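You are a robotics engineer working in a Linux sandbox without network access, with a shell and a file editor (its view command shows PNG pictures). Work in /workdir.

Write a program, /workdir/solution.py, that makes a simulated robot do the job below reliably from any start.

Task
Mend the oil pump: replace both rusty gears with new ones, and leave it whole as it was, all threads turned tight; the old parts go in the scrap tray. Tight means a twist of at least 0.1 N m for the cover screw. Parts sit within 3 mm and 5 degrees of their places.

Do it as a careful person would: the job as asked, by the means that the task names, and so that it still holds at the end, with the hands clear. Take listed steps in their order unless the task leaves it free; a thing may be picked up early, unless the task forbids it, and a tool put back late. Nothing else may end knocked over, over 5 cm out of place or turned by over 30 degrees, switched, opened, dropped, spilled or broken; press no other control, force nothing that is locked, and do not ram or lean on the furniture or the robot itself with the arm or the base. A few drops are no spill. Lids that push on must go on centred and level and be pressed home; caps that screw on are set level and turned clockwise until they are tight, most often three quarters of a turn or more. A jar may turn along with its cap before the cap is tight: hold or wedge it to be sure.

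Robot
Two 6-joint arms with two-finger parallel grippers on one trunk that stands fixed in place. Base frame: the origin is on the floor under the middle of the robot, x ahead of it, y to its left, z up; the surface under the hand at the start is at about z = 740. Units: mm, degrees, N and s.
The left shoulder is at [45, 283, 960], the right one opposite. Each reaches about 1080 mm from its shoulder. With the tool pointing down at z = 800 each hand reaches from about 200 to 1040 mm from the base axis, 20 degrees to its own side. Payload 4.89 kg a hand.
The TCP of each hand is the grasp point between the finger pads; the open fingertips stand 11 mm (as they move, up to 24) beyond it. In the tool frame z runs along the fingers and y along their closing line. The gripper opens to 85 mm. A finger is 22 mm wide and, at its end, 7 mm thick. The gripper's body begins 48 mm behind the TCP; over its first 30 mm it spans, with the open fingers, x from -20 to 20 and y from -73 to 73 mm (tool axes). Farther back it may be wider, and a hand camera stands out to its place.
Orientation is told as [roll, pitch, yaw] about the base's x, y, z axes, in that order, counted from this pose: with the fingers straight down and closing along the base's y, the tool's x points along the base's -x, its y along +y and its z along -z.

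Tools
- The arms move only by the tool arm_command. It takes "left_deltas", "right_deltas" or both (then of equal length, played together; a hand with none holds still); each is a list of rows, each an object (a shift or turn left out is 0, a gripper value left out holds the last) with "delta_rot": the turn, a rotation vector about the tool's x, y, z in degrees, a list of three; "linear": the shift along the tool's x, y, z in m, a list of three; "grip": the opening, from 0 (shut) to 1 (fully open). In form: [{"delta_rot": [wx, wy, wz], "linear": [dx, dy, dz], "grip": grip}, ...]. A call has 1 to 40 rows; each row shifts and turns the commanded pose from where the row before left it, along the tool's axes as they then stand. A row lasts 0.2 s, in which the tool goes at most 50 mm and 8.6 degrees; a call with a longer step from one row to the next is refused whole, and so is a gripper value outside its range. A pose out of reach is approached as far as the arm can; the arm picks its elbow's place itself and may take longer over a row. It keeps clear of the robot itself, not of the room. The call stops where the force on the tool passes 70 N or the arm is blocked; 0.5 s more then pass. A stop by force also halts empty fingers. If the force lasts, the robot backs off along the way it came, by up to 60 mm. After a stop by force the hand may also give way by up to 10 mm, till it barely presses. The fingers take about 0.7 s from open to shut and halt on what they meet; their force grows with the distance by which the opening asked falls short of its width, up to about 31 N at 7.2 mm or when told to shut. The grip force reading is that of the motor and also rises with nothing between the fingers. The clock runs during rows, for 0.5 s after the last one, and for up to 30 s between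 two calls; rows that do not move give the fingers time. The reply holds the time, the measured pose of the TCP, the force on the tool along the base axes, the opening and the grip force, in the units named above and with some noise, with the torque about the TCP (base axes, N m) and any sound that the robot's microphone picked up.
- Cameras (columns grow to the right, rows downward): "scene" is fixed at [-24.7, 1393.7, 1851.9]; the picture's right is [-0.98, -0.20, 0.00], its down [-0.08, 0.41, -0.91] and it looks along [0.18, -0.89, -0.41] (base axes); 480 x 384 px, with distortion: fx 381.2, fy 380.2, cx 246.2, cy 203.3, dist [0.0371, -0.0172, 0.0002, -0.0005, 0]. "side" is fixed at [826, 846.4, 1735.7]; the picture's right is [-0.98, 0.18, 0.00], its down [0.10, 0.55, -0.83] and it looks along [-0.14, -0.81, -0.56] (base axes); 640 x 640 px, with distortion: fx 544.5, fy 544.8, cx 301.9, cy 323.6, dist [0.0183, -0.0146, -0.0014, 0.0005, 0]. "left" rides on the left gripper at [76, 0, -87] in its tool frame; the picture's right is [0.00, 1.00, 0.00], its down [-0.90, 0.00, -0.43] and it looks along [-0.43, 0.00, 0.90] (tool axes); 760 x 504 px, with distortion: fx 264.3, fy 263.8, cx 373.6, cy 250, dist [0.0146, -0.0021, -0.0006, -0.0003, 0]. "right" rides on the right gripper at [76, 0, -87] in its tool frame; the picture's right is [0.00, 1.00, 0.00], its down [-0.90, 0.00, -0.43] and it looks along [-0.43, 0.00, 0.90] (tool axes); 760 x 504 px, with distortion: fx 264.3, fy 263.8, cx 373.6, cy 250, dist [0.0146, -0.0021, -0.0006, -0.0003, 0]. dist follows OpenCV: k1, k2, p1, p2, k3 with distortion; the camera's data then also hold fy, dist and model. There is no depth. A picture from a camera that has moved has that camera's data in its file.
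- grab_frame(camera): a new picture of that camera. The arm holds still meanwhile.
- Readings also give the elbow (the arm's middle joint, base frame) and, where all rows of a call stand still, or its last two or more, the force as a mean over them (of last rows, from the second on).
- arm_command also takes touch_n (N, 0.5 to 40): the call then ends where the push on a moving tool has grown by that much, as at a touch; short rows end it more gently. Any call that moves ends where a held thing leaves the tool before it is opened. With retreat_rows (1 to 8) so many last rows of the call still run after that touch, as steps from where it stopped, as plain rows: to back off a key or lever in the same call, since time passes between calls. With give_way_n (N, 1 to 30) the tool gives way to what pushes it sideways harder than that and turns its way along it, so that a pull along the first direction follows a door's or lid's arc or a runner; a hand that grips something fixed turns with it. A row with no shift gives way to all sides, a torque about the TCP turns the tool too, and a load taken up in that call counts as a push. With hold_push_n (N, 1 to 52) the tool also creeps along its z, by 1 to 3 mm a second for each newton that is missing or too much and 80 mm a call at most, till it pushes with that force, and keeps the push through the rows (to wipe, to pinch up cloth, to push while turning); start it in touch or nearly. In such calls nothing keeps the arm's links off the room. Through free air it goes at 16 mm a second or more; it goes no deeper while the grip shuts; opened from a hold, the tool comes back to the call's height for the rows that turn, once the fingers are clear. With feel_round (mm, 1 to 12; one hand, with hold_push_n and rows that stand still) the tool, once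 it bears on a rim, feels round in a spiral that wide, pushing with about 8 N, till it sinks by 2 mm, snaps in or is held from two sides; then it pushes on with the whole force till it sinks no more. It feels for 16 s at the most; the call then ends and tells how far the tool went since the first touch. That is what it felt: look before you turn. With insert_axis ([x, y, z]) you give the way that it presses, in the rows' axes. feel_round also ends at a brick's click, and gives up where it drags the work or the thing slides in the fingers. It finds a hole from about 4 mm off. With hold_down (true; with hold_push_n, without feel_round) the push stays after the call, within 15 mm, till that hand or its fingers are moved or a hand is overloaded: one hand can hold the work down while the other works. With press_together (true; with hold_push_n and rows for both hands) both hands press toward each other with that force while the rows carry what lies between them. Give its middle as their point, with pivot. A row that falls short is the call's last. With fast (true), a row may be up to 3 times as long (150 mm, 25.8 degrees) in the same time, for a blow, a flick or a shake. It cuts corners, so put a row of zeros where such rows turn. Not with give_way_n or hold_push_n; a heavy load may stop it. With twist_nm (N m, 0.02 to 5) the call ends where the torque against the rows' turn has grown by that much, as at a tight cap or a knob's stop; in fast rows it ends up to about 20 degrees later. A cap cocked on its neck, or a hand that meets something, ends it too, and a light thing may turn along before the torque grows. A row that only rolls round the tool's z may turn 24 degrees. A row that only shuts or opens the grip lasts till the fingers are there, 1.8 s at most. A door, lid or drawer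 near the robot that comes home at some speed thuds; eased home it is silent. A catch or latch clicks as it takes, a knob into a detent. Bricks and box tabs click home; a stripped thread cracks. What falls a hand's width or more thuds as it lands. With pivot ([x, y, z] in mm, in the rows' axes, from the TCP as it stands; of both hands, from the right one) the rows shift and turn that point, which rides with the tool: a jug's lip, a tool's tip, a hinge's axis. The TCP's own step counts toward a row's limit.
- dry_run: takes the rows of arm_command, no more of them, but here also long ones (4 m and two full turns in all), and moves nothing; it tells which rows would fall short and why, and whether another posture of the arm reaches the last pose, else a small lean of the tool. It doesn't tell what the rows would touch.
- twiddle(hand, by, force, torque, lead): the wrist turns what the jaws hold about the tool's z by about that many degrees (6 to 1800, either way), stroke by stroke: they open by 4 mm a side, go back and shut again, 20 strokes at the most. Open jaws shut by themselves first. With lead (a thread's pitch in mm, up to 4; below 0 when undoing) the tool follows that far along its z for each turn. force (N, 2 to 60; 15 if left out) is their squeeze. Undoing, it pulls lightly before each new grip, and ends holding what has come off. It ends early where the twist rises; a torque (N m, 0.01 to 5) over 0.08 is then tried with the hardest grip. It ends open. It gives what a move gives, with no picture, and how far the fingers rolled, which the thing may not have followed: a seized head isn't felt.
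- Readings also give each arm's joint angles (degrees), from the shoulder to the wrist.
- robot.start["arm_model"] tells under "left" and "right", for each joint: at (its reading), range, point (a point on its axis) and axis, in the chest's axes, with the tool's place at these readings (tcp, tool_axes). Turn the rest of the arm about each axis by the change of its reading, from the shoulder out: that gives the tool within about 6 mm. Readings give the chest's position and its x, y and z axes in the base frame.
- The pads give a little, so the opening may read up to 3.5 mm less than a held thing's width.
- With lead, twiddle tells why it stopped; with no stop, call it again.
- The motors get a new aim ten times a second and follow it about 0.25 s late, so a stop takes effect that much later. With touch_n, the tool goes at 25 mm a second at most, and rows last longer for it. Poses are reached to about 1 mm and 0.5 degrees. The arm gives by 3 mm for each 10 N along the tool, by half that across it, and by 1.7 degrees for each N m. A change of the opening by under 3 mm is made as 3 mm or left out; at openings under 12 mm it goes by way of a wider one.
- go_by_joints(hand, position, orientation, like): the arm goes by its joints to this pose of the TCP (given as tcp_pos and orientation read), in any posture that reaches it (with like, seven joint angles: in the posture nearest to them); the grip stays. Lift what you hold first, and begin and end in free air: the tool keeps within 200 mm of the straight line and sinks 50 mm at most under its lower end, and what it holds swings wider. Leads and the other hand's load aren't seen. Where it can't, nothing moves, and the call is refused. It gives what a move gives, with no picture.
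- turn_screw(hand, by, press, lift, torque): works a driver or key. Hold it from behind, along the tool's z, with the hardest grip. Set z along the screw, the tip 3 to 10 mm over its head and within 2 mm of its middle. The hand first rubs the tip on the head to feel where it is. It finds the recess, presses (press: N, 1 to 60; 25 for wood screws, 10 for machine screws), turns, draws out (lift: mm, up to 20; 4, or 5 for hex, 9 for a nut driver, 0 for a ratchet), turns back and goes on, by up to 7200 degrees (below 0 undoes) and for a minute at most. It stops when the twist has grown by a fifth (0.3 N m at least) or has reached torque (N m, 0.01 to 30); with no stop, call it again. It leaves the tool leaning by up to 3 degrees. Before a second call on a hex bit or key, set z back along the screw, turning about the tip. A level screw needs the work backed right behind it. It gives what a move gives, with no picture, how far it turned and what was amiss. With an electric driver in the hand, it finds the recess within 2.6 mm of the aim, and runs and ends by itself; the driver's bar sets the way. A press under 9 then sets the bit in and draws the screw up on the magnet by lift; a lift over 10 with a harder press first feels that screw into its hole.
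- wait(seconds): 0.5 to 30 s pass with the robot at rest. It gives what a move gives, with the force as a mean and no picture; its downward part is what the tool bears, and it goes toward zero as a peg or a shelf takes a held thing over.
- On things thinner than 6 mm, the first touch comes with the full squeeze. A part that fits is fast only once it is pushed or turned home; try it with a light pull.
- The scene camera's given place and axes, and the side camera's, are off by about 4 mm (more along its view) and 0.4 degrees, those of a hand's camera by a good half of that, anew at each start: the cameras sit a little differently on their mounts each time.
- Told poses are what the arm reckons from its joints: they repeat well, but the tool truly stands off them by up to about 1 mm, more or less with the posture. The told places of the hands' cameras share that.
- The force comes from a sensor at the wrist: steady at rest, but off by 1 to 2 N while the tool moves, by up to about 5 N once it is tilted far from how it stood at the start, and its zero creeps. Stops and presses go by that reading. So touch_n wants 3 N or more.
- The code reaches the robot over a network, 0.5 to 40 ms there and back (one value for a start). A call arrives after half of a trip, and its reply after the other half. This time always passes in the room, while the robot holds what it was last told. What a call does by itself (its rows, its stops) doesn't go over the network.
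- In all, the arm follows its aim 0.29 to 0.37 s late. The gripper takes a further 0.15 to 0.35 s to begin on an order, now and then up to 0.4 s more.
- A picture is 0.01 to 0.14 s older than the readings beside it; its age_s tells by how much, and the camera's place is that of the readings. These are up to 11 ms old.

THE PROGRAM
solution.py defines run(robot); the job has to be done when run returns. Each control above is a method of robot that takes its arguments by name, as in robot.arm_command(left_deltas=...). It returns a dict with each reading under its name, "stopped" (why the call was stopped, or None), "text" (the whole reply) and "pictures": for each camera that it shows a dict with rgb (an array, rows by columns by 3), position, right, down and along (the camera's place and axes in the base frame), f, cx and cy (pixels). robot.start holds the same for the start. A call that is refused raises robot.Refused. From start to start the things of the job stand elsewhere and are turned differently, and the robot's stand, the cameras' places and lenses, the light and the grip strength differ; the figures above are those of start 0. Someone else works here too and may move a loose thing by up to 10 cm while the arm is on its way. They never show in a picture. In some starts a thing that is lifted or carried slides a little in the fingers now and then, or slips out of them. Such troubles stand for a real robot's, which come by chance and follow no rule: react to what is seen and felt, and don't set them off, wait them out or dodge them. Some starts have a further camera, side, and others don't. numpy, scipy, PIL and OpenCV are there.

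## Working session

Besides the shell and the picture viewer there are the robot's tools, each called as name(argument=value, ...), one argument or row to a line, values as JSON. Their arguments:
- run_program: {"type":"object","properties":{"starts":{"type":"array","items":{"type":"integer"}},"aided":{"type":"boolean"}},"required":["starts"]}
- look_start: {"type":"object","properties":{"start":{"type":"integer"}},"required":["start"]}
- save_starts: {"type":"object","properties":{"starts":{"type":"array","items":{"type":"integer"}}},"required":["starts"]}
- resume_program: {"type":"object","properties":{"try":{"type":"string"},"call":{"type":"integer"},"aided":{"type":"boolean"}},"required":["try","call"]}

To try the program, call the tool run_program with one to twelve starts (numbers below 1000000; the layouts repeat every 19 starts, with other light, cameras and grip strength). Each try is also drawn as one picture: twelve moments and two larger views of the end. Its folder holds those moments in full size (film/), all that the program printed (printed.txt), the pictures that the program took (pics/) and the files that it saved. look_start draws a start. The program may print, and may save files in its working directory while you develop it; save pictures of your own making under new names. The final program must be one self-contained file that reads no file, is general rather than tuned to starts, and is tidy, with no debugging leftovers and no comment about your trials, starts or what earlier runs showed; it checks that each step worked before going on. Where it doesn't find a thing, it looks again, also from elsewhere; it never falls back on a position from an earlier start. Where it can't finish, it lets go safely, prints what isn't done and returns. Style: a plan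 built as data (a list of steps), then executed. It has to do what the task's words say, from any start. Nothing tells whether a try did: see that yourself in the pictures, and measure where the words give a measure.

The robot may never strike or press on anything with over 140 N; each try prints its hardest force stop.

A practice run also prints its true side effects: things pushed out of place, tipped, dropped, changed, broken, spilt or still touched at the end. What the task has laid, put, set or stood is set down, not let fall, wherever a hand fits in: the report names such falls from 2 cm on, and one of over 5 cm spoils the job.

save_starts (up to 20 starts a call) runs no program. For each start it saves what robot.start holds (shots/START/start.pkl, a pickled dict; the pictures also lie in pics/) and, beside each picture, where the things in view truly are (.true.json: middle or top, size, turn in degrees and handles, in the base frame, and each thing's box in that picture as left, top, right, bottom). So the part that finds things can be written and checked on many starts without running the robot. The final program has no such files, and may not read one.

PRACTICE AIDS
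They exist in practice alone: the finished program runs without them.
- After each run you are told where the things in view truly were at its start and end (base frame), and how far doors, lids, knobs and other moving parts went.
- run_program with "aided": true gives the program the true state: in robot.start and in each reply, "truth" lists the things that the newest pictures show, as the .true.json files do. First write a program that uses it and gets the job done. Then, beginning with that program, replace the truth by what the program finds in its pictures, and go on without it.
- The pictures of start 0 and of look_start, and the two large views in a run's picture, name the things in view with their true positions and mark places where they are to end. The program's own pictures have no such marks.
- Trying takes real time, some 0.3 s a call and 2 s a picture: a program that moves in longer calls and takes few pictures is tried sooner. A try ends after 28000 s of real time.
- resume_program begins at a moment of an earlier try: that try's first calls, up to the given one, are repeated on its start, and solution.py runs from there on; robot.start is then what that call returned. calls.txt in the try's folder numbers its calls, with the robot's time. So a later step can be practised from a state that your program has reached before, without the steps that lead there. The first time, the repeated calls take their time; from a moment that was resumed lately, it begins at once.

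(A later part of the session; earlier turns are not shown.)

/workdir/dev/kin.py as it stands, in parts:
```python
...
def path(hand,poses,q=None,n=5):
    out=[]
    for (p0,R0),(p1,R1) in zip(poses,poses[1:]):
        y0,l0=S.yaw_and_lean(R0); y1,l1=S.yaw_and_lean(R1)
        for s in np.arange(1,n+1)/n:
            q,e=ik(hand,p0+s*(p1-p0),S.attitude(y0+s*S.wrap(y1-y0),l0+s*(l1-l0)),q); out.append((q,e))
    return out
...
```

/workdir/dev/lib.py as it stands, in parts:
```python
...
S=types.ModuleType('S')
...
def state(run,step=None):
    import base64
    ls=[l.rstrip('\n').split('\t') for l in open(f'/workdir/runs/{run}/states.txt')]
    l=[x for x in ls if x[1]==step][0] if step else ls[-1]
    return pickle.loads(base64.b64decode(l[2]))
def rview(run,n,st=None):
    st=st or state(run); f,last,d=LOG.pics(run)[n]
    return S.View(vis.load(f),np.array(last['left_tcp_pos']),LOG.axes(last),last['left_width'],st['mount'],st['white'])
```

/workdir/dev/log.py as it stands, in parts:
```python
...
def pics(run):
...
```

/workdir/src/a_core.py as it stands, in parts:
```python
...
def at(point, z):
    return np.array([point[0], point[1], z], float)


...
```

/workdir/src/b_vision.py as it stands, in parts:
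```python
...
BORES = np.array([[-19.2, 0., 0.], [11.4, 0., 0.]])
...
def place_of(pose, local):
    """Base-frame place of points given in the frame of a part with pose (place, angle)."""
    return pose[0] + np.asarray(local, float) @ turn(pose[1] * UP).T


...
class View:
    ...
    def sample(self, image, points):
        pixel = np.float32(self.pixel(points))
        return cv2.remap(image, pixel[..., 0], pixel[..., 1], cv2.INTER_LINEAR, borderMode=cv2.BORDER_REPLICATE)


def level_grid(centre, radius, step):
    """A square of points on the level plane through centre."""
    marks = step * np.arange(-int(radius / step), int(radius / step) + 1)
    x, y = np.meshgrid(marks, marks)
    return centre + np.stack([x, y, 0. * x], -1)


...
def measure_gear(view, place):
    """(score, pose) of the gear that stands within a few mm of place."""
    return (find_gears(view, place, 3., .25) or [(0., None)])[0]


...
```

```bash
cd /workdir && sed -n 330,670p src/c_job.py
```

```text
        seen = (self.arm.place + axes[:, 2] * self.tip[2] + .1 * self.arm.force)[:2]
        model = np.hstack([np.eye(2), -axes[:2, :2]])
        self.doubt += .01 * np.eye(4)
        gain = self.doubt @ model.T @ np.linalg.inv(model @ self.doubt @ model.T + .16 * np.eye(2))
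        change = gain @ (seen - model @ np.r_[self.screw[:2], self.tip[:2]])
        self.doubt -= gain @ model @ self.doubt
        self.screw[:2] += change[:2]
        self.tip[:2] += change[2:]
        self.height = self.arm.point(self.tip)[2]
        if not SEATED - 1.8 < self.height < FREE + 2.:
            raise Trouble("the screwdriver has shifted in the hand")

    def follow(self, *waypoints):
        """Gives whether the screw resisted."""
        limit = .6 if self.way == self.OUT and self.height < SEATED + 2. else .25
        stopped = self.arm.push(*waypoints, offset=self.tip, loaded=True, twist_nm=limit)
        return bool(stopped) or -self.way * self.arm.twist > .8 * limit

    def come(self):
        """Set the tip in the screw's recess."""
        point, axes, _ = self.pose(self.height, -self.way * self.SWEEP / 2)
        place, clear = point - axes @ self.tip, FREE + 6. - self.height
        self.job.travel(place + clear * UP, axes, height=CLEAR + 10.)
        place, axes = self.job.feel_for_hole([(place + aside, axes) for aside in ring(1.3, 6)], clear, 2.1, 3.)
        if self.arm.force[2] < 1.5:
            self.job.lower(place + (SEATED - 3. - self.height) * UP, axes, 3.)
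        self.feel()

    def stroke(self):
        """Lift, turn back, press and turn; gives whether the screw resisted."""
        way, above, pressed = self.way, self.height + 6., self.height - self.PRESS
        first, pace = -way * self.SWEEP / 2, .4 if way == self.IN and self.height < SEATED + 1.8 else 1.
        self.strokes += 1
        if self.strokes > 20:
            raise Trouble("the screw turns without end")
        resisted = self.follow(self.lift_off(6.), None, self.pose(above, first), self.pose(self.height + 1., first),
                               self.pose(pressed, first, .1), self.pose(pressed, first + way * 47., pace))
        if self.rides:
            self.come()
            return False
        self.feel()
        if not resisted:
            pressed = self.height - self.PRESS
            resisted = self.follow(self.pose(pressed, first + way * 54.), self.pose(pressed + way * .6, -first, pace))
            self.feel()
            self.heights.append(self.height)
        return resisted

    def is_tight(self):
        """Turn on by small steps; whether the screw then stands a twist well over what is asked."""
        for _ in range(6):
            if self.arm.twist > .2:
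                break
            self.arm.move(self.pose(self.height - self.PRESS, self.yaw - 5.), offset=self.tip, loaded=True)
        return self.arm.twist > .2

    def lift_off(self, rise):
        """The way out of the recess: turning a little anticlockwise, so that a free screw stays free."""
        return self.pose(self.height + rise, self.yaw + (15. if self.way == self.OUT else 3.), .12)

    def leave(self):
        self.arm.move(self.lift_off(8.), offset=self.tip, loaded=True)
        self.job.screws[self.index] = at(self.screw, self.height)


def measure_tip(job):
    """Touch the cover's ridge with the tip for its length, and look at it there."""
    ridge = at(job.pump[0], PUMP_FACE + COVER_RIDGE)
    axes = job.left.lean_to_reach(ridge + 20. * UP, job.tip, job.pump[1] + 90.)
    job.travel(ridge + 14. * UP - axes @ job.tip, axes, height=CLEAR + 20.)
    if job.lower(ridge - 15. * UP - axes @ job.tip, axes, 3.):
        job.tip[2] += (job.left.point(job.tip)[2] - ridge[2]) / -job.left.axes[2, 2]
        job.left.move((ridge + 3. * UP, axes), None, offset=job.tip)
        score, point = find_tip(job.look(), job.left.point(job.tip), 12.)
        if score > .4:
            job.tip = job.left.axes.T @ (point - job.left.place)
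            if np.linalg.norm(job.tip[:2]) < 5. and 62. < job.tip[2] < 79.:
                return
    free_left_hand(job)
    raise Trouble("the screwdriver does not sit straight in the hand")


def set_driver_on_screw(job, index, way):
    hold_driver(job, "along")
    measure_tip(job)
    stroker = Stroker(job, index, way)
    stroker.come()
    return stroker


def undo_screw(job, index):
    stroker = set_driver_on_screw(job, index, Stroker.OUT)
    while not stroker.stalled and (stroker.advance(1) > .35 or stroker.height < FREE - .8):
        if stroker.stroke():        # it binds: a little way in again frees it
            stroker.reverse()
            stroker.stroke()
            stroker.reverse()
    stroker.leave()
    if stroker.height < SEATED + 2.:
        raise Trouble("the screw does not come out")


def start_screw(job, index):
    stroker = set_driver_on_screw(job, index, Stroker.IN)
    while stroker.height > FREE - 1.6 and not stroker.stroke():
        if stroker.stalled:
            raise Trouble("the screw does not take its thread")
    stroker.leave()


def tighten_screw(job, index):
    stroker = set_driver_on_screw(job, index, Stroker.IN)
    while not (stroker.stroke() and stroker.is_tight()):
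        if stroker.stalled:
            raise Trouble("the screw does not go in")
    stroker.leave()
    if abs(stroker.height - SEATED) > 1.5:
        raise Trouble("the screw is not home")


# ----------------------------------------------------------------- the cover

def cover_grasp(job, pose):
    return job.left.grasp(place_of(pose, [-2., 0., 1.5]), pose[1])


def lift_cover(job, pose):
    place, axes = cover_grasp(job, pose)
    job.travel(place + 30. * UP, axes, opening=50.)
    job.approach(place, axes)
    job.left.take(COVER, 21., 28.)
    job.hold, job.came_from = Hold(job.left, pose[0], turn(pose[1] * UP)), (place, axes)
    if job.left.push((place + 12. * UP, axes, 1.5 * CREEP), touch_n=8.):
        job.left.open(50.)
        raise Trouble("the cover is stuck", back_to="undo screw 1")
    job.left.move((place + 30. * UP, axes, SLOW), None)


def find_the_cover(job):
    def hover(pose):
        place, axes = cover_grasp(job, pose)
        job.travel(place + 75. * UP, axes, opening=50.)

    job.cover = job.seek(COVER, find_cover, .4, TABLE + COVER_PLATE, hover, job.cover)


def take_cover_off(job):
    free_left_hand(job)
    if job.left.load != COVER:
        job.cover = job.free_spot((112., 88.)) + COVER_PLATE * UP, job.pump[1]
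        lift_cover(job, (job.pump[0] + COVER_PLATE * UP, job.pump[1]))
    place, axes = job.hold.level(*job.cover)
    job.travel(place + 60. * UP, axes)
    job.set_down(place, axes)
    find_the_cover(job)


def put_cover_on(job):
    if job.left.load != COVER:
        find_the_cover(job)
        lift_cover(job, job.cover)
    seat = job.pump[0] + COVER_PLATE * UP
    place, axes = job.hold.level(seat, job.pump[1])
    job.travel(place + 32. * UP, axes)
    job.hold.shift(fit_outline(job.look(job.hold), COVER_OUTLINE, (ORIGIN, 0.))[0])
    poses = [job.hold.level(seat + aside, job.pump[1]) for aside in ring(1.2, 6)]
    place, axes = job.feel_for_hole(poses, 27., 8., 4.)
    job.lower(place - 6. * UP, axes, 8.)
    if job.left.place[2] > place[2] + 6.:
        job.put_back()
        raise Trouble("the cover did not go on")
    job.left.open(50.)
    job.left.move((place + 45. * UP, axes), None)
    job.screws[:, 2] = FREE
    job.look()


# ----------------------------------------------------------------- the gears

def find_the_tray(job, hover=None):
    def finder(view, centre, radius):
        score, (place, angle) = find_tray(view, centre, radius)
        return score, (place, job.pump[1] + wrap(angle - job.pump[1], 180.))

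    job.tray = job.seek("the scrap tray", finder, .5, TABLE + TRAY_RIM,
                        hover or (lambda tray: job.look_at(tray[0], 300.)), job.tray)


def scrap_gear(job, index):
    def laid(tray):
        foot = at(place_of(tray, [22., 31. if index else -31., 0.]), TABLE + TRAY_FLOOR + 3.)
        return job.hold.tool(foot, turn(tray[1] * UP) @ turn([0., -30., 0.]))

    def hover(tray):
        place, axes = laid(tray)
        job.travel(place + 60. * UP, axes)

    if job.left.load != OLD_GEAR:
        face = place_of(job.pump, BORES[index])
        place, axes = job.left.grasp(face + 1.5 * UP, job.pump[1] + 180.)
        job.travel(place + 35. * UP, axes, opening=26.)
        job.look()
        job.approach(place, axes)
        job.left.take(OLD_GEAR, 9., 14.)
        job.hold, job.came_from = Hold(job.left, face - GEAR_FACE * UP, turn(job.pump[1] * UP)), (place, axes)
        job.left.move((place + 25. * UP, axes, .1), (at(place, CLEAR), axes), None)
    find_the_tray(job, hover)
    job.set_down(*laid(job.tray))
    job.look()


def pick_up_new_gear(job):
    def grasp(pose):
        return job.left.grasp(pose[0] + 1.5 * UP, bearing(pose[0] - job.left.shoulder) + 212., 30.)

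    def hover(pose):
        place, axes = grasp(pose)
        job.travel(place + 50. * UP, axes, opening=40.)

    gear = job.seek(NEW_GEAR, lambda *where: find_new_gear(*where, job.pump), .5, TABLE + GEAR_FACE, hover)
    place, axes = grasp(gear)
    job.approach(place, axes)
    job.left.take(NEW_GEAR, 9., 14.)
    job.hold, job.came_from = Hold(job.left, gear[0], turn(gear[1] * UP)), (place, axes)
    job.left.move((place + 50. * UP, axes, SLOW), None)


def fit_gear(job, index):
    """The second gear goes in with a gap facing the first one's tooth."""
    if job.left.load != NEW_GEAR:
        pick_up_new_gear(job)
    face = place_of(job.pump, BORES[index])
    angle = job.pump[1] + index * (GEAR_PITCH / 2 - job.teeth)
    angle += GEAR_PITCH * np.round((job.pump[1] - 10. - bearing(-job.hold.axes[0]) - angle) / GEAR_PITCH)
    poses = [job.hold.level(face + aside, angle) for aside in ring(1.3, 6)]
    poses[1:1] = [job.hold.level(face, angle + twist) for twist in (5., -5.) if index]
    job.travel(poses[0][0] + 50. * UP, poses[0][1])
    job.approach(poses[0][0] + 31. * UP, poses[0][1])
    place, axes = job.feel_for_hole(poses, GEAR_TEETH + 6., GEAR_TEETH - 4., 4.)
    job.lower(place - 6. * UP, axes, 10.)
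    if job.left.place[2] > place[2] + 9.:
        job.put_back()
        raise Trouble("the gear did not go in")
    job.left.open(26.)
    job.left.move((place + 50. * UP, axes), None)
    score, seen = measure_gear(job.look(), face)
    if score < .4 or apart(seen[0], face) > 2.:
        raise Trouble("the gear does not sit in its bore")
    job.teeth = seen[1] - job.pump[1]


def draw_back(job):
    arm = job.left
    arm.move((arm.over(arm.place, arm.axes, CLEAR + 100.), arm.axes))


# ------------------------------------------------------------------ the plan

PLAN = [
    ("find the pump", find_the_pump),
    ("take up the screwdriver", hold_driver, "along"),
    *[(f"undo screw {i + 1}", undo_screw, i) for i in range(3)],
    ("take the cover off", take_cover_off),
    ("find the scrap tray", find_the_tray),
    *[(f"scrap rusty gear {i + 1}", scrap_gear, i) for i in range(2)],
    *[(f"fit new gear {i + 1}", fit_gear, i) for i in range(2)],
    ("put the cover on", put_cover_on),
    *[(f"start screw {i + 1}", start_screw, i) for i in range(3)],
    *[(f"tighten screw {i + 1}", tighten_screw, i) for i in range(3)],
    ("put the screwdriver back", put_driver_back),
    ("draw the hands back", draw_back),
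]
TRIES = 4


def raise_left_hand(job):
    arm = job.left
    arm.push((arm.over(arm.place, arm.axes, CLEAR + 20.), arm.axes, SLOW), None, loaded=True)
    job.look()


def loosen_hold(job):
    """Have the screwdriver gripped afresh for the next try."""
    if job.left.load == DRIVER and job.driver_way == "across":
        put_driver_back(job)
    free_left_hand(job)


def put_things_down(job):
    if DRIVER in (job.left.load, job.right.load) and job.left.load in (DRIVER, None):
        put_driver_back(job)
    elif job.left.load:
        job.put_back()


AFTER_TROUBLE = [
    ("part the hands", part_hands),
    ("raise the left hand", raise_left_hand),
    ("loosen the hold on the screwdriver", loosen_hold),
    ("part the hands", part_hands),
]
GIVING_UP = [
    ("put the load down", put_things_down),
    ("put the screwdriver down", put_things_down),
    ("draw the hands back", draw_back),
]


def do_step(job, what, action, *arguments):
    """Gives the trouble that ended the step, if any."""
    try:
        action(job, *arguments)
    except (Trouble, job.robot.Refused) as trouble:
        print(f"{what}: {trouble}")
        return trouble
    return None


def run(robot):
    job, names = Job(robot), [step[0] for step in PLAN]
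    number, tries = 0, [0] * len(PLAN)
    while number < len(PLAN):
        trouble = do_step(job, *PLAN[number])
        if trouble is None:
            number += 1
            continue
        tries[number] += 1
        for step in AFTER_TROUBLE + (GIVING_UP if tries[number] == TRIES else []):
            do_step(job, *step)
        if tries[number] == TRIES:
            print("Not done:", ", ".join(names[number:]))
            return
        number = names.index(getattr(trouble, "back_to", None) or names[number])
    print("The pump is mended.")
```

```bash
cd /workdir && cat dev/build.py && cat dev/lib.py && cat dev/show.py && cat dev/log.py && ls dev runs 2>/dev/null | head -120; ls
```

```text
"""build.py [final] | [from RUN STEP] [to STEP]"""
import sys,glob
src='\n'.join(open(f).read().rstrip('\n')+'\n\n' for f in sorted(glob.glob('/workdir/src/[a-z]_*.py'))).rstrip('\n')+'\n'
a=sys.argv[1:]
if a!=['final']:
    first,state,frm,to=0,'','',''
    if 'from' in a:
        i=a.index('from'); run,frm=a[i+1],a[i+2]
        for l in open(f'/workdir/runs/{run}/states.txt'):
            n,w,s=l.rstrip('\n').split('\t')
            if w==frm or n==frm: first,state,frm=int(n),s,w; break
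        print('resume',run,'call',first)
    if 'to' in a: to=a[a.index('to')+1]
    watch=[w for w in ['find_pump','calibrate','find_driver','find_tray','find_cover','find_tip','measure_gear','fit_outline','find_lying_gear'] if '\ndef '+w+'(' in src]
    src+=f'\n_FIRST,_STATE,_FROM,_TO,_WATCH={first!r},{state!r},{frm!r},{to!r},{watch!r}\n'+open('/workdir/dev/hook.py').read()
if 'exp' in a: src+='\n'+open(a[a.index('exp')+1]).read()
open('/workdir/solution.py','w').write(src)
compile(src,'solution.py','exec')

import ast,builtins,symtable
g={}; exec(src,g)
def walk(t):
    for x in t.get_symbols():
        if x.is_global() and x.is_referenced() and x.get_name() not in g and not hasattr(builtins,x.get_name()) and x.get_name()!='_spy': print('UNDEFINED',x.get_name(),'in',t.get_name())
        if t.get_type()=='function' and x.is_local() and x.is_assigned() and not x.is_referenced() and x.get_name()[0]!='_' and not any(x.get_name() in [y.get_name() for y in c.get_symbols()] for c in t.get_children()): print('unused',x.get_name(),'in',t.get_name())
    for c in t.get_children(): walk(c)
walk(symtable.symtable(src,'s','exec'))
T=ast.parse(src); attrs={n.attr for n in ast.walk(T) if isinstance(n,ast.Attribute) and isinstance(n.ctx,ast.Store)}|{n.name for n in ast.walk(T) if isinstance(n,ast.FunctionDef)}|set(dir(g['Arm']))|set(dir(g['Stroker']))
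for n in ast.walk(T):
    if isinstance(n,ast.Attribute) and n.attr not in attrs and ast.unparse(n.value).split('.')[-1] in ('job','self','left','right','arm','stroker','hold','view'): print('ATTR?',ast.unparse(n),n.lineno)
names=[n.id for n in ast.walk(T) if isinstance(n,ast.Name) and isinstance(n.ctx,ast.Load)]+[n.attr for n in ast.walk(T) if isinstance(n,ast.Attribute)]
for n in ast.walk(T):
    if isinstance(n,ast.FunctionDef) and n.name not in names and n.name[0]!='_' and n.name not in('run','note'): print('never used',n.name)
for k in g:
    if k.isupper() and k not in names: print('never used',k)
import sys,glob,json,time,types,pickle
import numpy as np, cv2
sys.path.insert(0,'/workdir/dev')
import vis
np.set_printoptions(precision=2,suppress=True,linewidth=200)
S=types.ModuleType('S')
exec(''.join(open(f).read() for f in sorted(glob.glob('/workdir/src/[a-z]_*.py'))),S.__dict__)
CR=np.array([0,1,0.]); 
def tool_of(c):
    M=np.column_stack([c['right'],c['down'],c['along']])
    a=np.radians(25.5); Mt=np.array([[0,-np.cos(a),-np.sin(a)],[1,0,0],[0,-np.sin(a),np.cos(a)]])
    R=M@Mt.T; return c['position']-R@[75.7,0,-87.5],R
def view(f,opening=85,mount=np.zeros(6),white=np.array([170.,170,170])):
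    c=vis.load(f); p,R=tool_of(c); return S.View(c,p,R,opening,mount,white)
import log as LOG
def state(run,step=None):
    import base64
    ls=[l.rstrip('\n').split('\t') for l in open(f'/workdir/runs/{run}/states.txt')]
    l=[x for x in ls if x[1]==step][0] if step else ls[-1]
    return pickle.loads(base64.b64decode(l[2]))
def rview(run,n,st=None):
    st=st or state(run); f,last,d=LOG.pics(run)[n]
    return S.View(vis.load(f),np.array(last['left_tcp_pos']),LOG.axes(last),last['left_width'],st['mount'],st['white'])
"""show.py cols scale [crop=..] RUN:n RUN:n ... -> /tmp/m.png ; n may be a function name"""
import sys,subprocess; sys.path.insert(0,'/workdir/dev')
import log
a=sys.argv[1:]; fs=[]
for x in a[2:]:
    if ':' in x:
        r,ns=x.split(':'); P=log.pics(r)
        for n in ns.split(','):
            fs+=[P[int(n)][0]] if n.isdigit() else [v[0] for k,v in P.items() if v[2]['where'][-2].startswith(n)]
    else: fs.append(x)
subprocess.run(['rm','-f','/tmp/m.png']); subprocess.run(['python3','/workdir/dev/mont.py','/tmp/m.png',a[0],a[1]]+fs)
"""log.py RUN [n0 n1] : compact call log with the true in-hand poses"""
import sys,json,numpy as np
from scipy.spatial.transform import Rotation as Rot
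np.set_printoptions(precision=1,suppress=True,linewidth=250)
def load(run): return [json.loads(l) for l in open(f'/workdir/runs/{run}/log.jsonl')]
def axes(d,h='left'): return Rot.from_euler('xyz',d[h+'_orientation'],degrees=True).as_matrix()@np.diag([-1.,1,-1])
def short(n): return {'stubby screwdriver':'drv','pump cover':'cov','cover screw':'scr','rusty gear':'old','new gear':'new'}.get(n,n)
if __name__=='__main__':
    L=load(sys.argv[1]); a=[int(x) for x in sys.argv[2:4]] or [0,9999]; last=None
    notes={}
    try:
        for l in open(f'/workdir/runs/{sys.argv[1]}/notes.txt'):
            if l[0].isdigit(): k=int(l.split()[0]); notes.setdefault(k,[]).append(l.rstrip().split(' ',1)[1].replace('np.float64','').replace('array','').replace('  ',' '))
    except FileNotFoundError: pass
    for d in L:
        if 'left_tcp_pos' in d: last=d
        if not a[0]<=d['n']<=a[1]: continue
        w='>'.join(x.split(':')[0] for x in d['where'][-5:] if x.split(':')[0] not in ('send','push','move'))
        if 'left_tcp_pos' in d:
            p,R=np.array(d['left_tcp_pos']),axes(d)
            near=[f"{short(t[0])}{R.T@(t[1]-p)}y{t[2]:.0f}t{t[3]}" for t in d['truth'] if np.linalg.norm(t[1]-p)<60 and t[0]!='cover screw']
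            print(d['n'],'%.0f'%d['t'],w[-34:],p,np.round(d['left_orientation']).astype(int),'F',np.array(d['left_ft_force']),'w',d['left_width'],d['right_width'],*near,(d.get('stopped') or '')[:90],*[t for t in d['text'] if any(k in t for k in ('leant','sound','heard','thud','click'))])
        else: print(d['n'],'   pic',w[-30:])
        for x in notes.get(d['n'],[]): print('      #',x)
def pics(run):
    import glob
    fs=[f for f in sorted(glob.glob(f'/workdir/runs/{run}/pics/*.png'),key=lambda f:int(f.split('/')[-1].split('_')[0])) if not f.split('/')[-1].startswith('000')]
    L=load(run); out=[]; last=None
    g=[]
    for d in L:
        if 'left_tcp_pos' in d: last=d
        if d['call']=='grab_frame': g.append((d,last))
    fs=fs[-len(g):]
    return {d['n']:(f,last,d) for f,(d,last) in zip(fs,g)}
dev:
base.py
build.py
e1.py
e10.py
e11.py
e12.py
e13.py
e14.py
e15.py
e2.py
e3.py
e4.py
e5.py
e6.py
e7.py
e8.py
e9.py
feel.py
gear.py
h.py
hook.py
kin.py
lib.py
log.py
mont.py
s1.py
show.py
t_driver.py
t_gear.py
t_land.py
t_lying.py
t_slide.py
t_topple.py
vis.py
x1.py

runs:
002_start0
003_start0
004_start0
005_start0
006_start0
007_start0
008_start0
009_start0
010_start0
011_start0
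012_start0
013_start0
014_start0
015_start0
016_start0
017_start19
017_start20
017_start21
017_start25
017_start33
017_start36
018_start38
018_start52
018_start55
019_start38
019_start44
019_start55
020_start38
020_start44
020_start55
022_start100
022_start101
022_start102
022_start103
022_start104
022_start105
022_start106
022_start107
022_start108
022_start109
022_start110
022_start112
023_start102
024_start112
025_start114
025_start115
025_start116
025_start117
025_start118
025_start119
025_start120
025_start121
025_start122
025_start123
025_start124
025_start125
dev
pics
runs
shots
solution.py
src
src_v1
src_v2
start0
```

```bash
cd /workdir && cat dev/hook.py && cat dev/t_lying.py dev/t_topple.py dev/t_slide.py && cat runs/025_start116/printed.txt | head -30 && cut -f1,2 runs/025_start116/states.txt && ls runs/025_start116 runs/025_start116/film
```

```text
# ---- development harness
import json as _json, pickle as _pickle, time as _time, base64 as _b64, traceback as _tb, sys as _sys
np.set_printoptions(precision=2, suppress=True, linewidth=200)
class _Spy:
    def __init__(s, robot):
        s._r, s.start, s.Refused, s.n, s.log, s.step = robot, robot.start, robot.Refused, _FIRST, open('log.jsonl', 'w'), ''
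    def __getattr__(s, name):
        f = getattr(s._r, name)
        def call(**kw):
            s.n += 1
            r = f(**kw)
            fr = _sys._getframe(1); chain = []
            while fr and fr.f_code.co_name not in ('do_step', '_do', 'run'):
                chain.append('%s:%d' % (fr.f_code.co_name, fr.f_lineno)); fr = fr.f_back
            d = {k: v for k, v in r.items() if k not in ('pictures', 'text', 'truth') and not k.startswith('chest')}
            d['truth'] = [(t['name'], t['centre'], t['yaw'], t['tilt']) for t in r.get('truth', []) if 'centre' in t and 'yaw' in t and any(w in t['name'] for w in ('gear', 'cover', 'driver', 'tray', 'block'))]
            d.update(n=s.n, call=name, step=s.step, where=chain[::-1], text=[l for l in r.get('text', '').split('\n') if not l.startswith(('left', 'right', 'chest', 't:'))])
            s.log.write(_json.dumps(d, default=lambda o: np.asarray(o).tolist()) + '\n'); s.log.flush()
            return r
        return call
def _state(job):
    d = {k: v for k, v in job.__dict__.items() if k not in ('robot', 'arms', 'left', 'right')}
    d = {k: (('Hold', v.__dict__) if isinstance(v, Hold) else v) for k, v in d.items()}
    d['_arms'] = [(a.taken, a.least) for a in (job.left, job.right)]
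    return _b64.b64encode(_pickle.dumps(d)).decode()
_do = do_step
def do_step(job, what, *rest):
    job.robot.step = what; n0 = job.robot.n
    open('states.txt', 'a').write('%d\t%s\t%s\n' % (n0, what, _state(job)))
    bad = _do(job, what, *rest)
    if bad: print('   at call %d t %.0f' % (job.robot.n, job.arms.reading['t'])); note('TROUBLE', what, str(bad))
    return bad
def note(*a):
    open('notes.txt', 'a').write('%d ' % _spy.n + ' '.join(('%.2f' % x if isinstance(x, float) else str(x)) for x in a) + '\n')
def _wrap(name):
    f = globals()[name]
    def g(*a, **k):
        r = f(*a, **k); note(name, *(r if isinstance(r, tuple) else (r,))); return r
    globals()[name] = g
for _n in _WATCH: _wrap(_n)
_feel = Stroker.feel
def _f(s):
    _feel(s); note('feel z', s.height, 'screw', s.screw[:2], 'tip', s.tip, 'F', s.arm.force, 'twist', s.arm.twist, 'w', s.arm.width, (s.job.arms.reading['stopped'] or '')[:30])
Stroker.feel = _f
_run, _init = run, Job.__init__
def _i(s, robot):
    _init(s, robot)
    if _STATE:
        for k, v in _pickle.loads(_b64.b64decode(_STATE)).items():
            if isinstance(v, tuple) and isinstance(v[0], str) and v[0] == 'Hold':
                h = Hold.__new__(Hold); h.__dict__.update(v[1]); v = h
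            setattr(s, k, v)
        (s.left.taken, s.left.least), (s.right.taken, s.right.least) = s.__dict__.pop('_arms')
Job.__init__ = _i
def run(robot):
    global _spy
    _spy = _Spy(robot); t0 = _time.time()
    names = [p[0] for p in PLAN]
    PLAN[:] = PLAN[:names.index(_TO) + 1 if _TO else None]
    def once(i):
        step = PLAN[i]
        def skip(job, *a): PLAN[i] = step
        return (step[0], skip)
    for i in range(names.index(_FROM) if _FROM else 0): PLAN[i] = once(i)
    try: _run(_spy)
    except Exception: _tb.print_exc(file=_sys.stdout)
    print('calls %d real %.0f s' % (_spy.n, _time.time() - t0))
import sys; sys.path.insert(0,'/workdir/dev')
from lib import *
def cases(kind,runs,every=1):
    out=[]
    for run in runs:
        k=0; seen=set()
        for n,(f,last,d) in LOG.pics(run).items():
            for t in d['truth']:
                key=tuple(np.round(np.array(last['left_tcp_pos'])/20))
                if t[0]==kind and t[3]>25 and np.linalg.norm(np.array(t[1])-last['left_tcp_pos'])>60 and key not in seen:
                    v=rview(run,n)
                    if v.shows(np.array(t[1])+np.array([[25,0,0],[-25,0,0],[0,25,0],[0,-25,0]])).all(): out.append((run,n,t)); seen.add(key)
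    return out[::every]
if __name__=='__main__':
    C=cases('new gear',['025_start116','025_start117','025_start118','025_start121'],2)[:12]+cases('rusty gear',['025_start120','025_start124'],3)[:4]
    ims=[]
    for run,n,t in C:
        v=rview(run,n); g=S.level_grid(np.array(t[1]),42,.5)
        im=np.hstack([v.sample(v.rgb,g)[...,::-1],np.repeat(v.sample(np.float32(v.blue),g)[...,None],3,2)*255]).astype(np.uint8).copy()
        cv2.putText(im,'%s:%d y%.0f t%d'%(run[-3:],n,t[2],t[3]),(2,12),0,.4,(0,255,255)); ims.append(im)
    while len(ims)%4: ims.append(0*ims[0])
    cv2.imwrite('/tmp/m.png',np.vstack([np.hstack(ims[i:i+4]) for i in range(0,len(ims),4)]))
import sys; sys.path.insert(0,'/workdir/dev')
from lib import *
np.set_printoptions(precision=0)
for run in sorted(x.split('/')[-1] for p in sys.argv[1:] for x in glob.glob('/workdir/runs/'+p+'*')):
    known={}; k=0; last=None
    for d in LOG.load(run):
        if 'left_tcp_pos' in d: last=d
        for t in d['truth']:
            if t[0] in('new gear','scrap tray','stubby screwdriver','pump cover','gear block','screw block'):
                c=np.array(t[1]); L=known.setdefault(t[0],[])
                if not L or (t[0]=='new gear' and len(L)<2 and np.linalg.norm(L[0]-c)>45 and t[3]<3 and abs(c[2]-768)<1.5): L.append(c); continue
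                i=int(np.argmin([np.linalg.norm(x-c) for x in L])); 
                if np.linalg.norm(L[i]-c)>4:
                    w=[x.split(':')[0] for x in d['where']]; held=min(np.linalg.norm(c-last[h+'_tcp_pos']) for h in('left','right'))<50 and (last['left_finger_force']>8 or 'driver' in t[0])
                    if not held and k<6 and not(t[0]=='new gear' and abs(c[2]-784)<2): k+=1; print(run[-3:],d['n'],d['step'],[x for x in w if x not in('send','push','move')][-2:],t[0],L[i],'->',c,'tilt',t[3],'tcp',np.array(last['left_tcp_pos']))
                    L[i]=c
import sys; sys.path.insert(0,'/workdir/dev')
from lib import *
np.set_printoptions(precision=1)
for run in sorted(x.split('/')[-1] for p in sys.argv[1:] for x in glob.glob('/workdir/runs/'+p+'*')):
    prev=None; out=[]
    for d in LOG.load(run):
        if 'left_tcp_pos' not in d: continue
        p,R=np.array(d['left_tcp_pos']),LOG.axes(d); w=[x.split(':')[0] for x in d['where']]
        near=[t for t in d['truth'] if np.linalg.norm(t[1]-p)<48 and any(k in t[0] for k in('driver','gear','pump cover')) and 'block' not in t[0]]
        cur=None
        if near and d['left_finger_force']>8 and d['left_width']<38:
            k='driver' if d['left_width']>29 else 'cover' if d['left_width']>18 else 'gear'
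            near=[t for t in near if k in t[0]]
            if near:
                t=min(near,key=lambda t:np.linalg.norm((t[1]-p)[:2])); cur=(t[0],R.T@(t[1]-p),d['left_width'],p,t,d['t'])
        name=[x for x in w if x not in('send','push','move','follow')][-2:]
        if prev and cur and prev[0]==cur[0] and np.linalg.norm(cur[1]-prev[1])>2.0 and not (name[-1] in('stroke','is_tight') and np.linalg.norm(cur[1]-prev[1])<3.5):
            out.append('%d %s %s d%s w%.1f>%.1f moved %.0f tilt %s>%s'%(d['n'],'>'.join(n[:9] for n in name),LOG.short(cur[0]),cur[1]-prev[1],prev[2],cur[2],np.linalg.norm(p-prev[3]),prev[4][3],cur[4][3]))
        if 'left the tool' in (d.get('stopped') or '') or (prev and d['left_width']<2): out.append('%d SLIP %s from %s at %s %s'%(d['n'],'>'.join(name),prev and prev[3],p,prev and prev[0]))
        prev=cur
    print(run,len(out)); [print('   ',o) for o in out[:7]]
fit new gear 2: a new gear was not found
   at call 212 t 461
fit new gear 2: a new gear was not found
   at call 234 t 489
fit new gear 2: a new gear was not found
   at call 256 t 517
fit new gear 2: a new gear was not found
   at call 278 t 545
Not done: fit new gear 2, put the cover on, start screw 1, start screw 2, start screw 3, tighten screw 1, tighten screw 2, tighten screw 3, put the screwdriver back, draw the hands back
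calls 295 real 991 s
0	find the pump
10	take up the screwdriver
38	undo screw 1
65	undo screw 2
92	undo screw 3
119	take the cover off
142	find the scrap tray
149	scrap rusty gear 1
161	scrap rusty gear 2
173	fit new gear 1
192	fit new gear 2
212	part the hands
212	raise the left hand
214	loosen the hold on the screwdriver
214	part the hands
214	fit new gear 2
234	part the hands
234	raise the left hand
236	loosen the hold on the screwdriver
236	part the hands
236	fit new gear 2
256	part the hands
256	raise the left hand
258	loosen the hold on the screwdriver
258	part the hands
258	fit new gear 2
278	part the hands
278	raise the left hand
280	loosen the hold on the screwdriver
280	part the hands
280	put the load down
294	put the screwdriver down
294	draw the hands back
runs/025_start116:
calls.txt
film
film.png
log.jsonl
notes.txt
pics
printed.txt
solution.py
states.txt

runs/025_start116/film:
00_0s.png
01_28s.png
02_56s.png
03_81s.png
04_109s.png
05_137s.png
06_187s.png
07_239s.png
08_301s.png
09_375s.png
10_489s.png
11_577s.png
```

View /workdir/start0/pics/000_side.png

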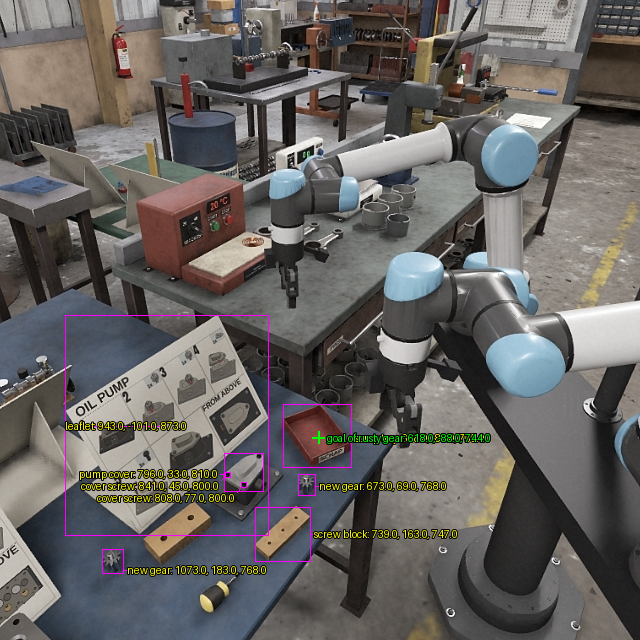

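```bash
cd /workdir && cat > dev/t_rust.py <<'EOF'
import sys; sys.path.insert(0,'/workdir/dev')
from lib import *
ims=[]
for run in sorted(x.split('/')[-1] for p in sys.argv[1:] for x in glob.glob('/workdir/runs/'+p+'*')):
    try: st=state(run)
    except Exception: continue
    if st['pump'] is None or 'white' not in st: continue
    row=[]; out=[]
    for n,(f,last,d) in LOG.pics(run).items():
        w=[x.split(':')[0] for x in d['where']]
        if w[-2]=='scrap_gear':
            v=rview(run,n,st); i=int(d['step'][-1])-1
            if np.linalg.norm((np.array(last['left_tcp_pos'])-st['pump'][0])[:2])<45:
                sc=[S.measure_gear(v,S.place_of(st['pump'],S.BORES[k])) for k in (0,1)]
                out.append('bore%d %.2f %.2f'%(i,sc[0][0],sc[1][0]))
                g=S.level_grid(st['pump'][0],60,1.2)
            else:
                g=S.level_grid(S.at(st['tray'][0],760),90,1.8)
            if len(row)<4: row.append(np.hstack([v.sample(v.rgb,g)[...,::-1],np.repeat(v.sample(np.float32(v.rust),g)[...,None],3,2)*255]).astype(np.uint8))
    print(run,out,st['white'])
    if len(row)==4: ims.append(np.hstack(row))
h=(len(ims)+1)//2; ims+= [0*ims[0]]*(2*h-len(ims))
cv2.imwrite('/tmp/m.png',np.hstack([np.vstack(ims[:h]),np.vstack(ims[h:])]))
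EOF
python3 dev/t_rust.py 025
```

```text
025_start114 ['bore0 0.76 0.75', 'bore1 0.00 0.67'] [155.8 155.7 155.3]
025_start115 [] [136.9 134.1 131.4]
025_start116 ['bore0 0.76 0.75', 'bore1 0.00 0.67'] [136.2 148.6 163.1]
025_start117 ['bore0 0.76 0.73', 'bore1 0.00 0.67'] [142.3 143.7 146.1]
025_start118 ['bore0 0.75 0.74', 'bore1 0.00 0.65'] [169.1 172.8 184.5]
025_start119 ['bore0 0.74 0.74', 'bore1 0.00 0.66'] [147.7 168.1 185. ]
025_start120 ['bore0 0.75 0.75', 'bore1 0.00 0.67', 'bore1 0.00 0.00', 'bore1 0.00 0.00', 'bore1 0.00 0.00'] [146.6 145.4 148.6]
025_start121 [] [183.4 163.6 156.7]
025_start122 ['bore0 0.76 0.75', 'bore1 0.00 0.67'] [169.6 171.9 174.6]
025_start123 ['bore0 0.76 0.74', 'bore1 0.00 0.66'] [209.5 203.6 204. ]
025_start124 ['bore0 0.76 0.76', 'bore1 0.00 0.67'] [157.7 151.  148.1]
025_start125 ['bore0 0.76 0.73', 'bore1 0.00 0.67'] [134.3 129.7 126.7]
```

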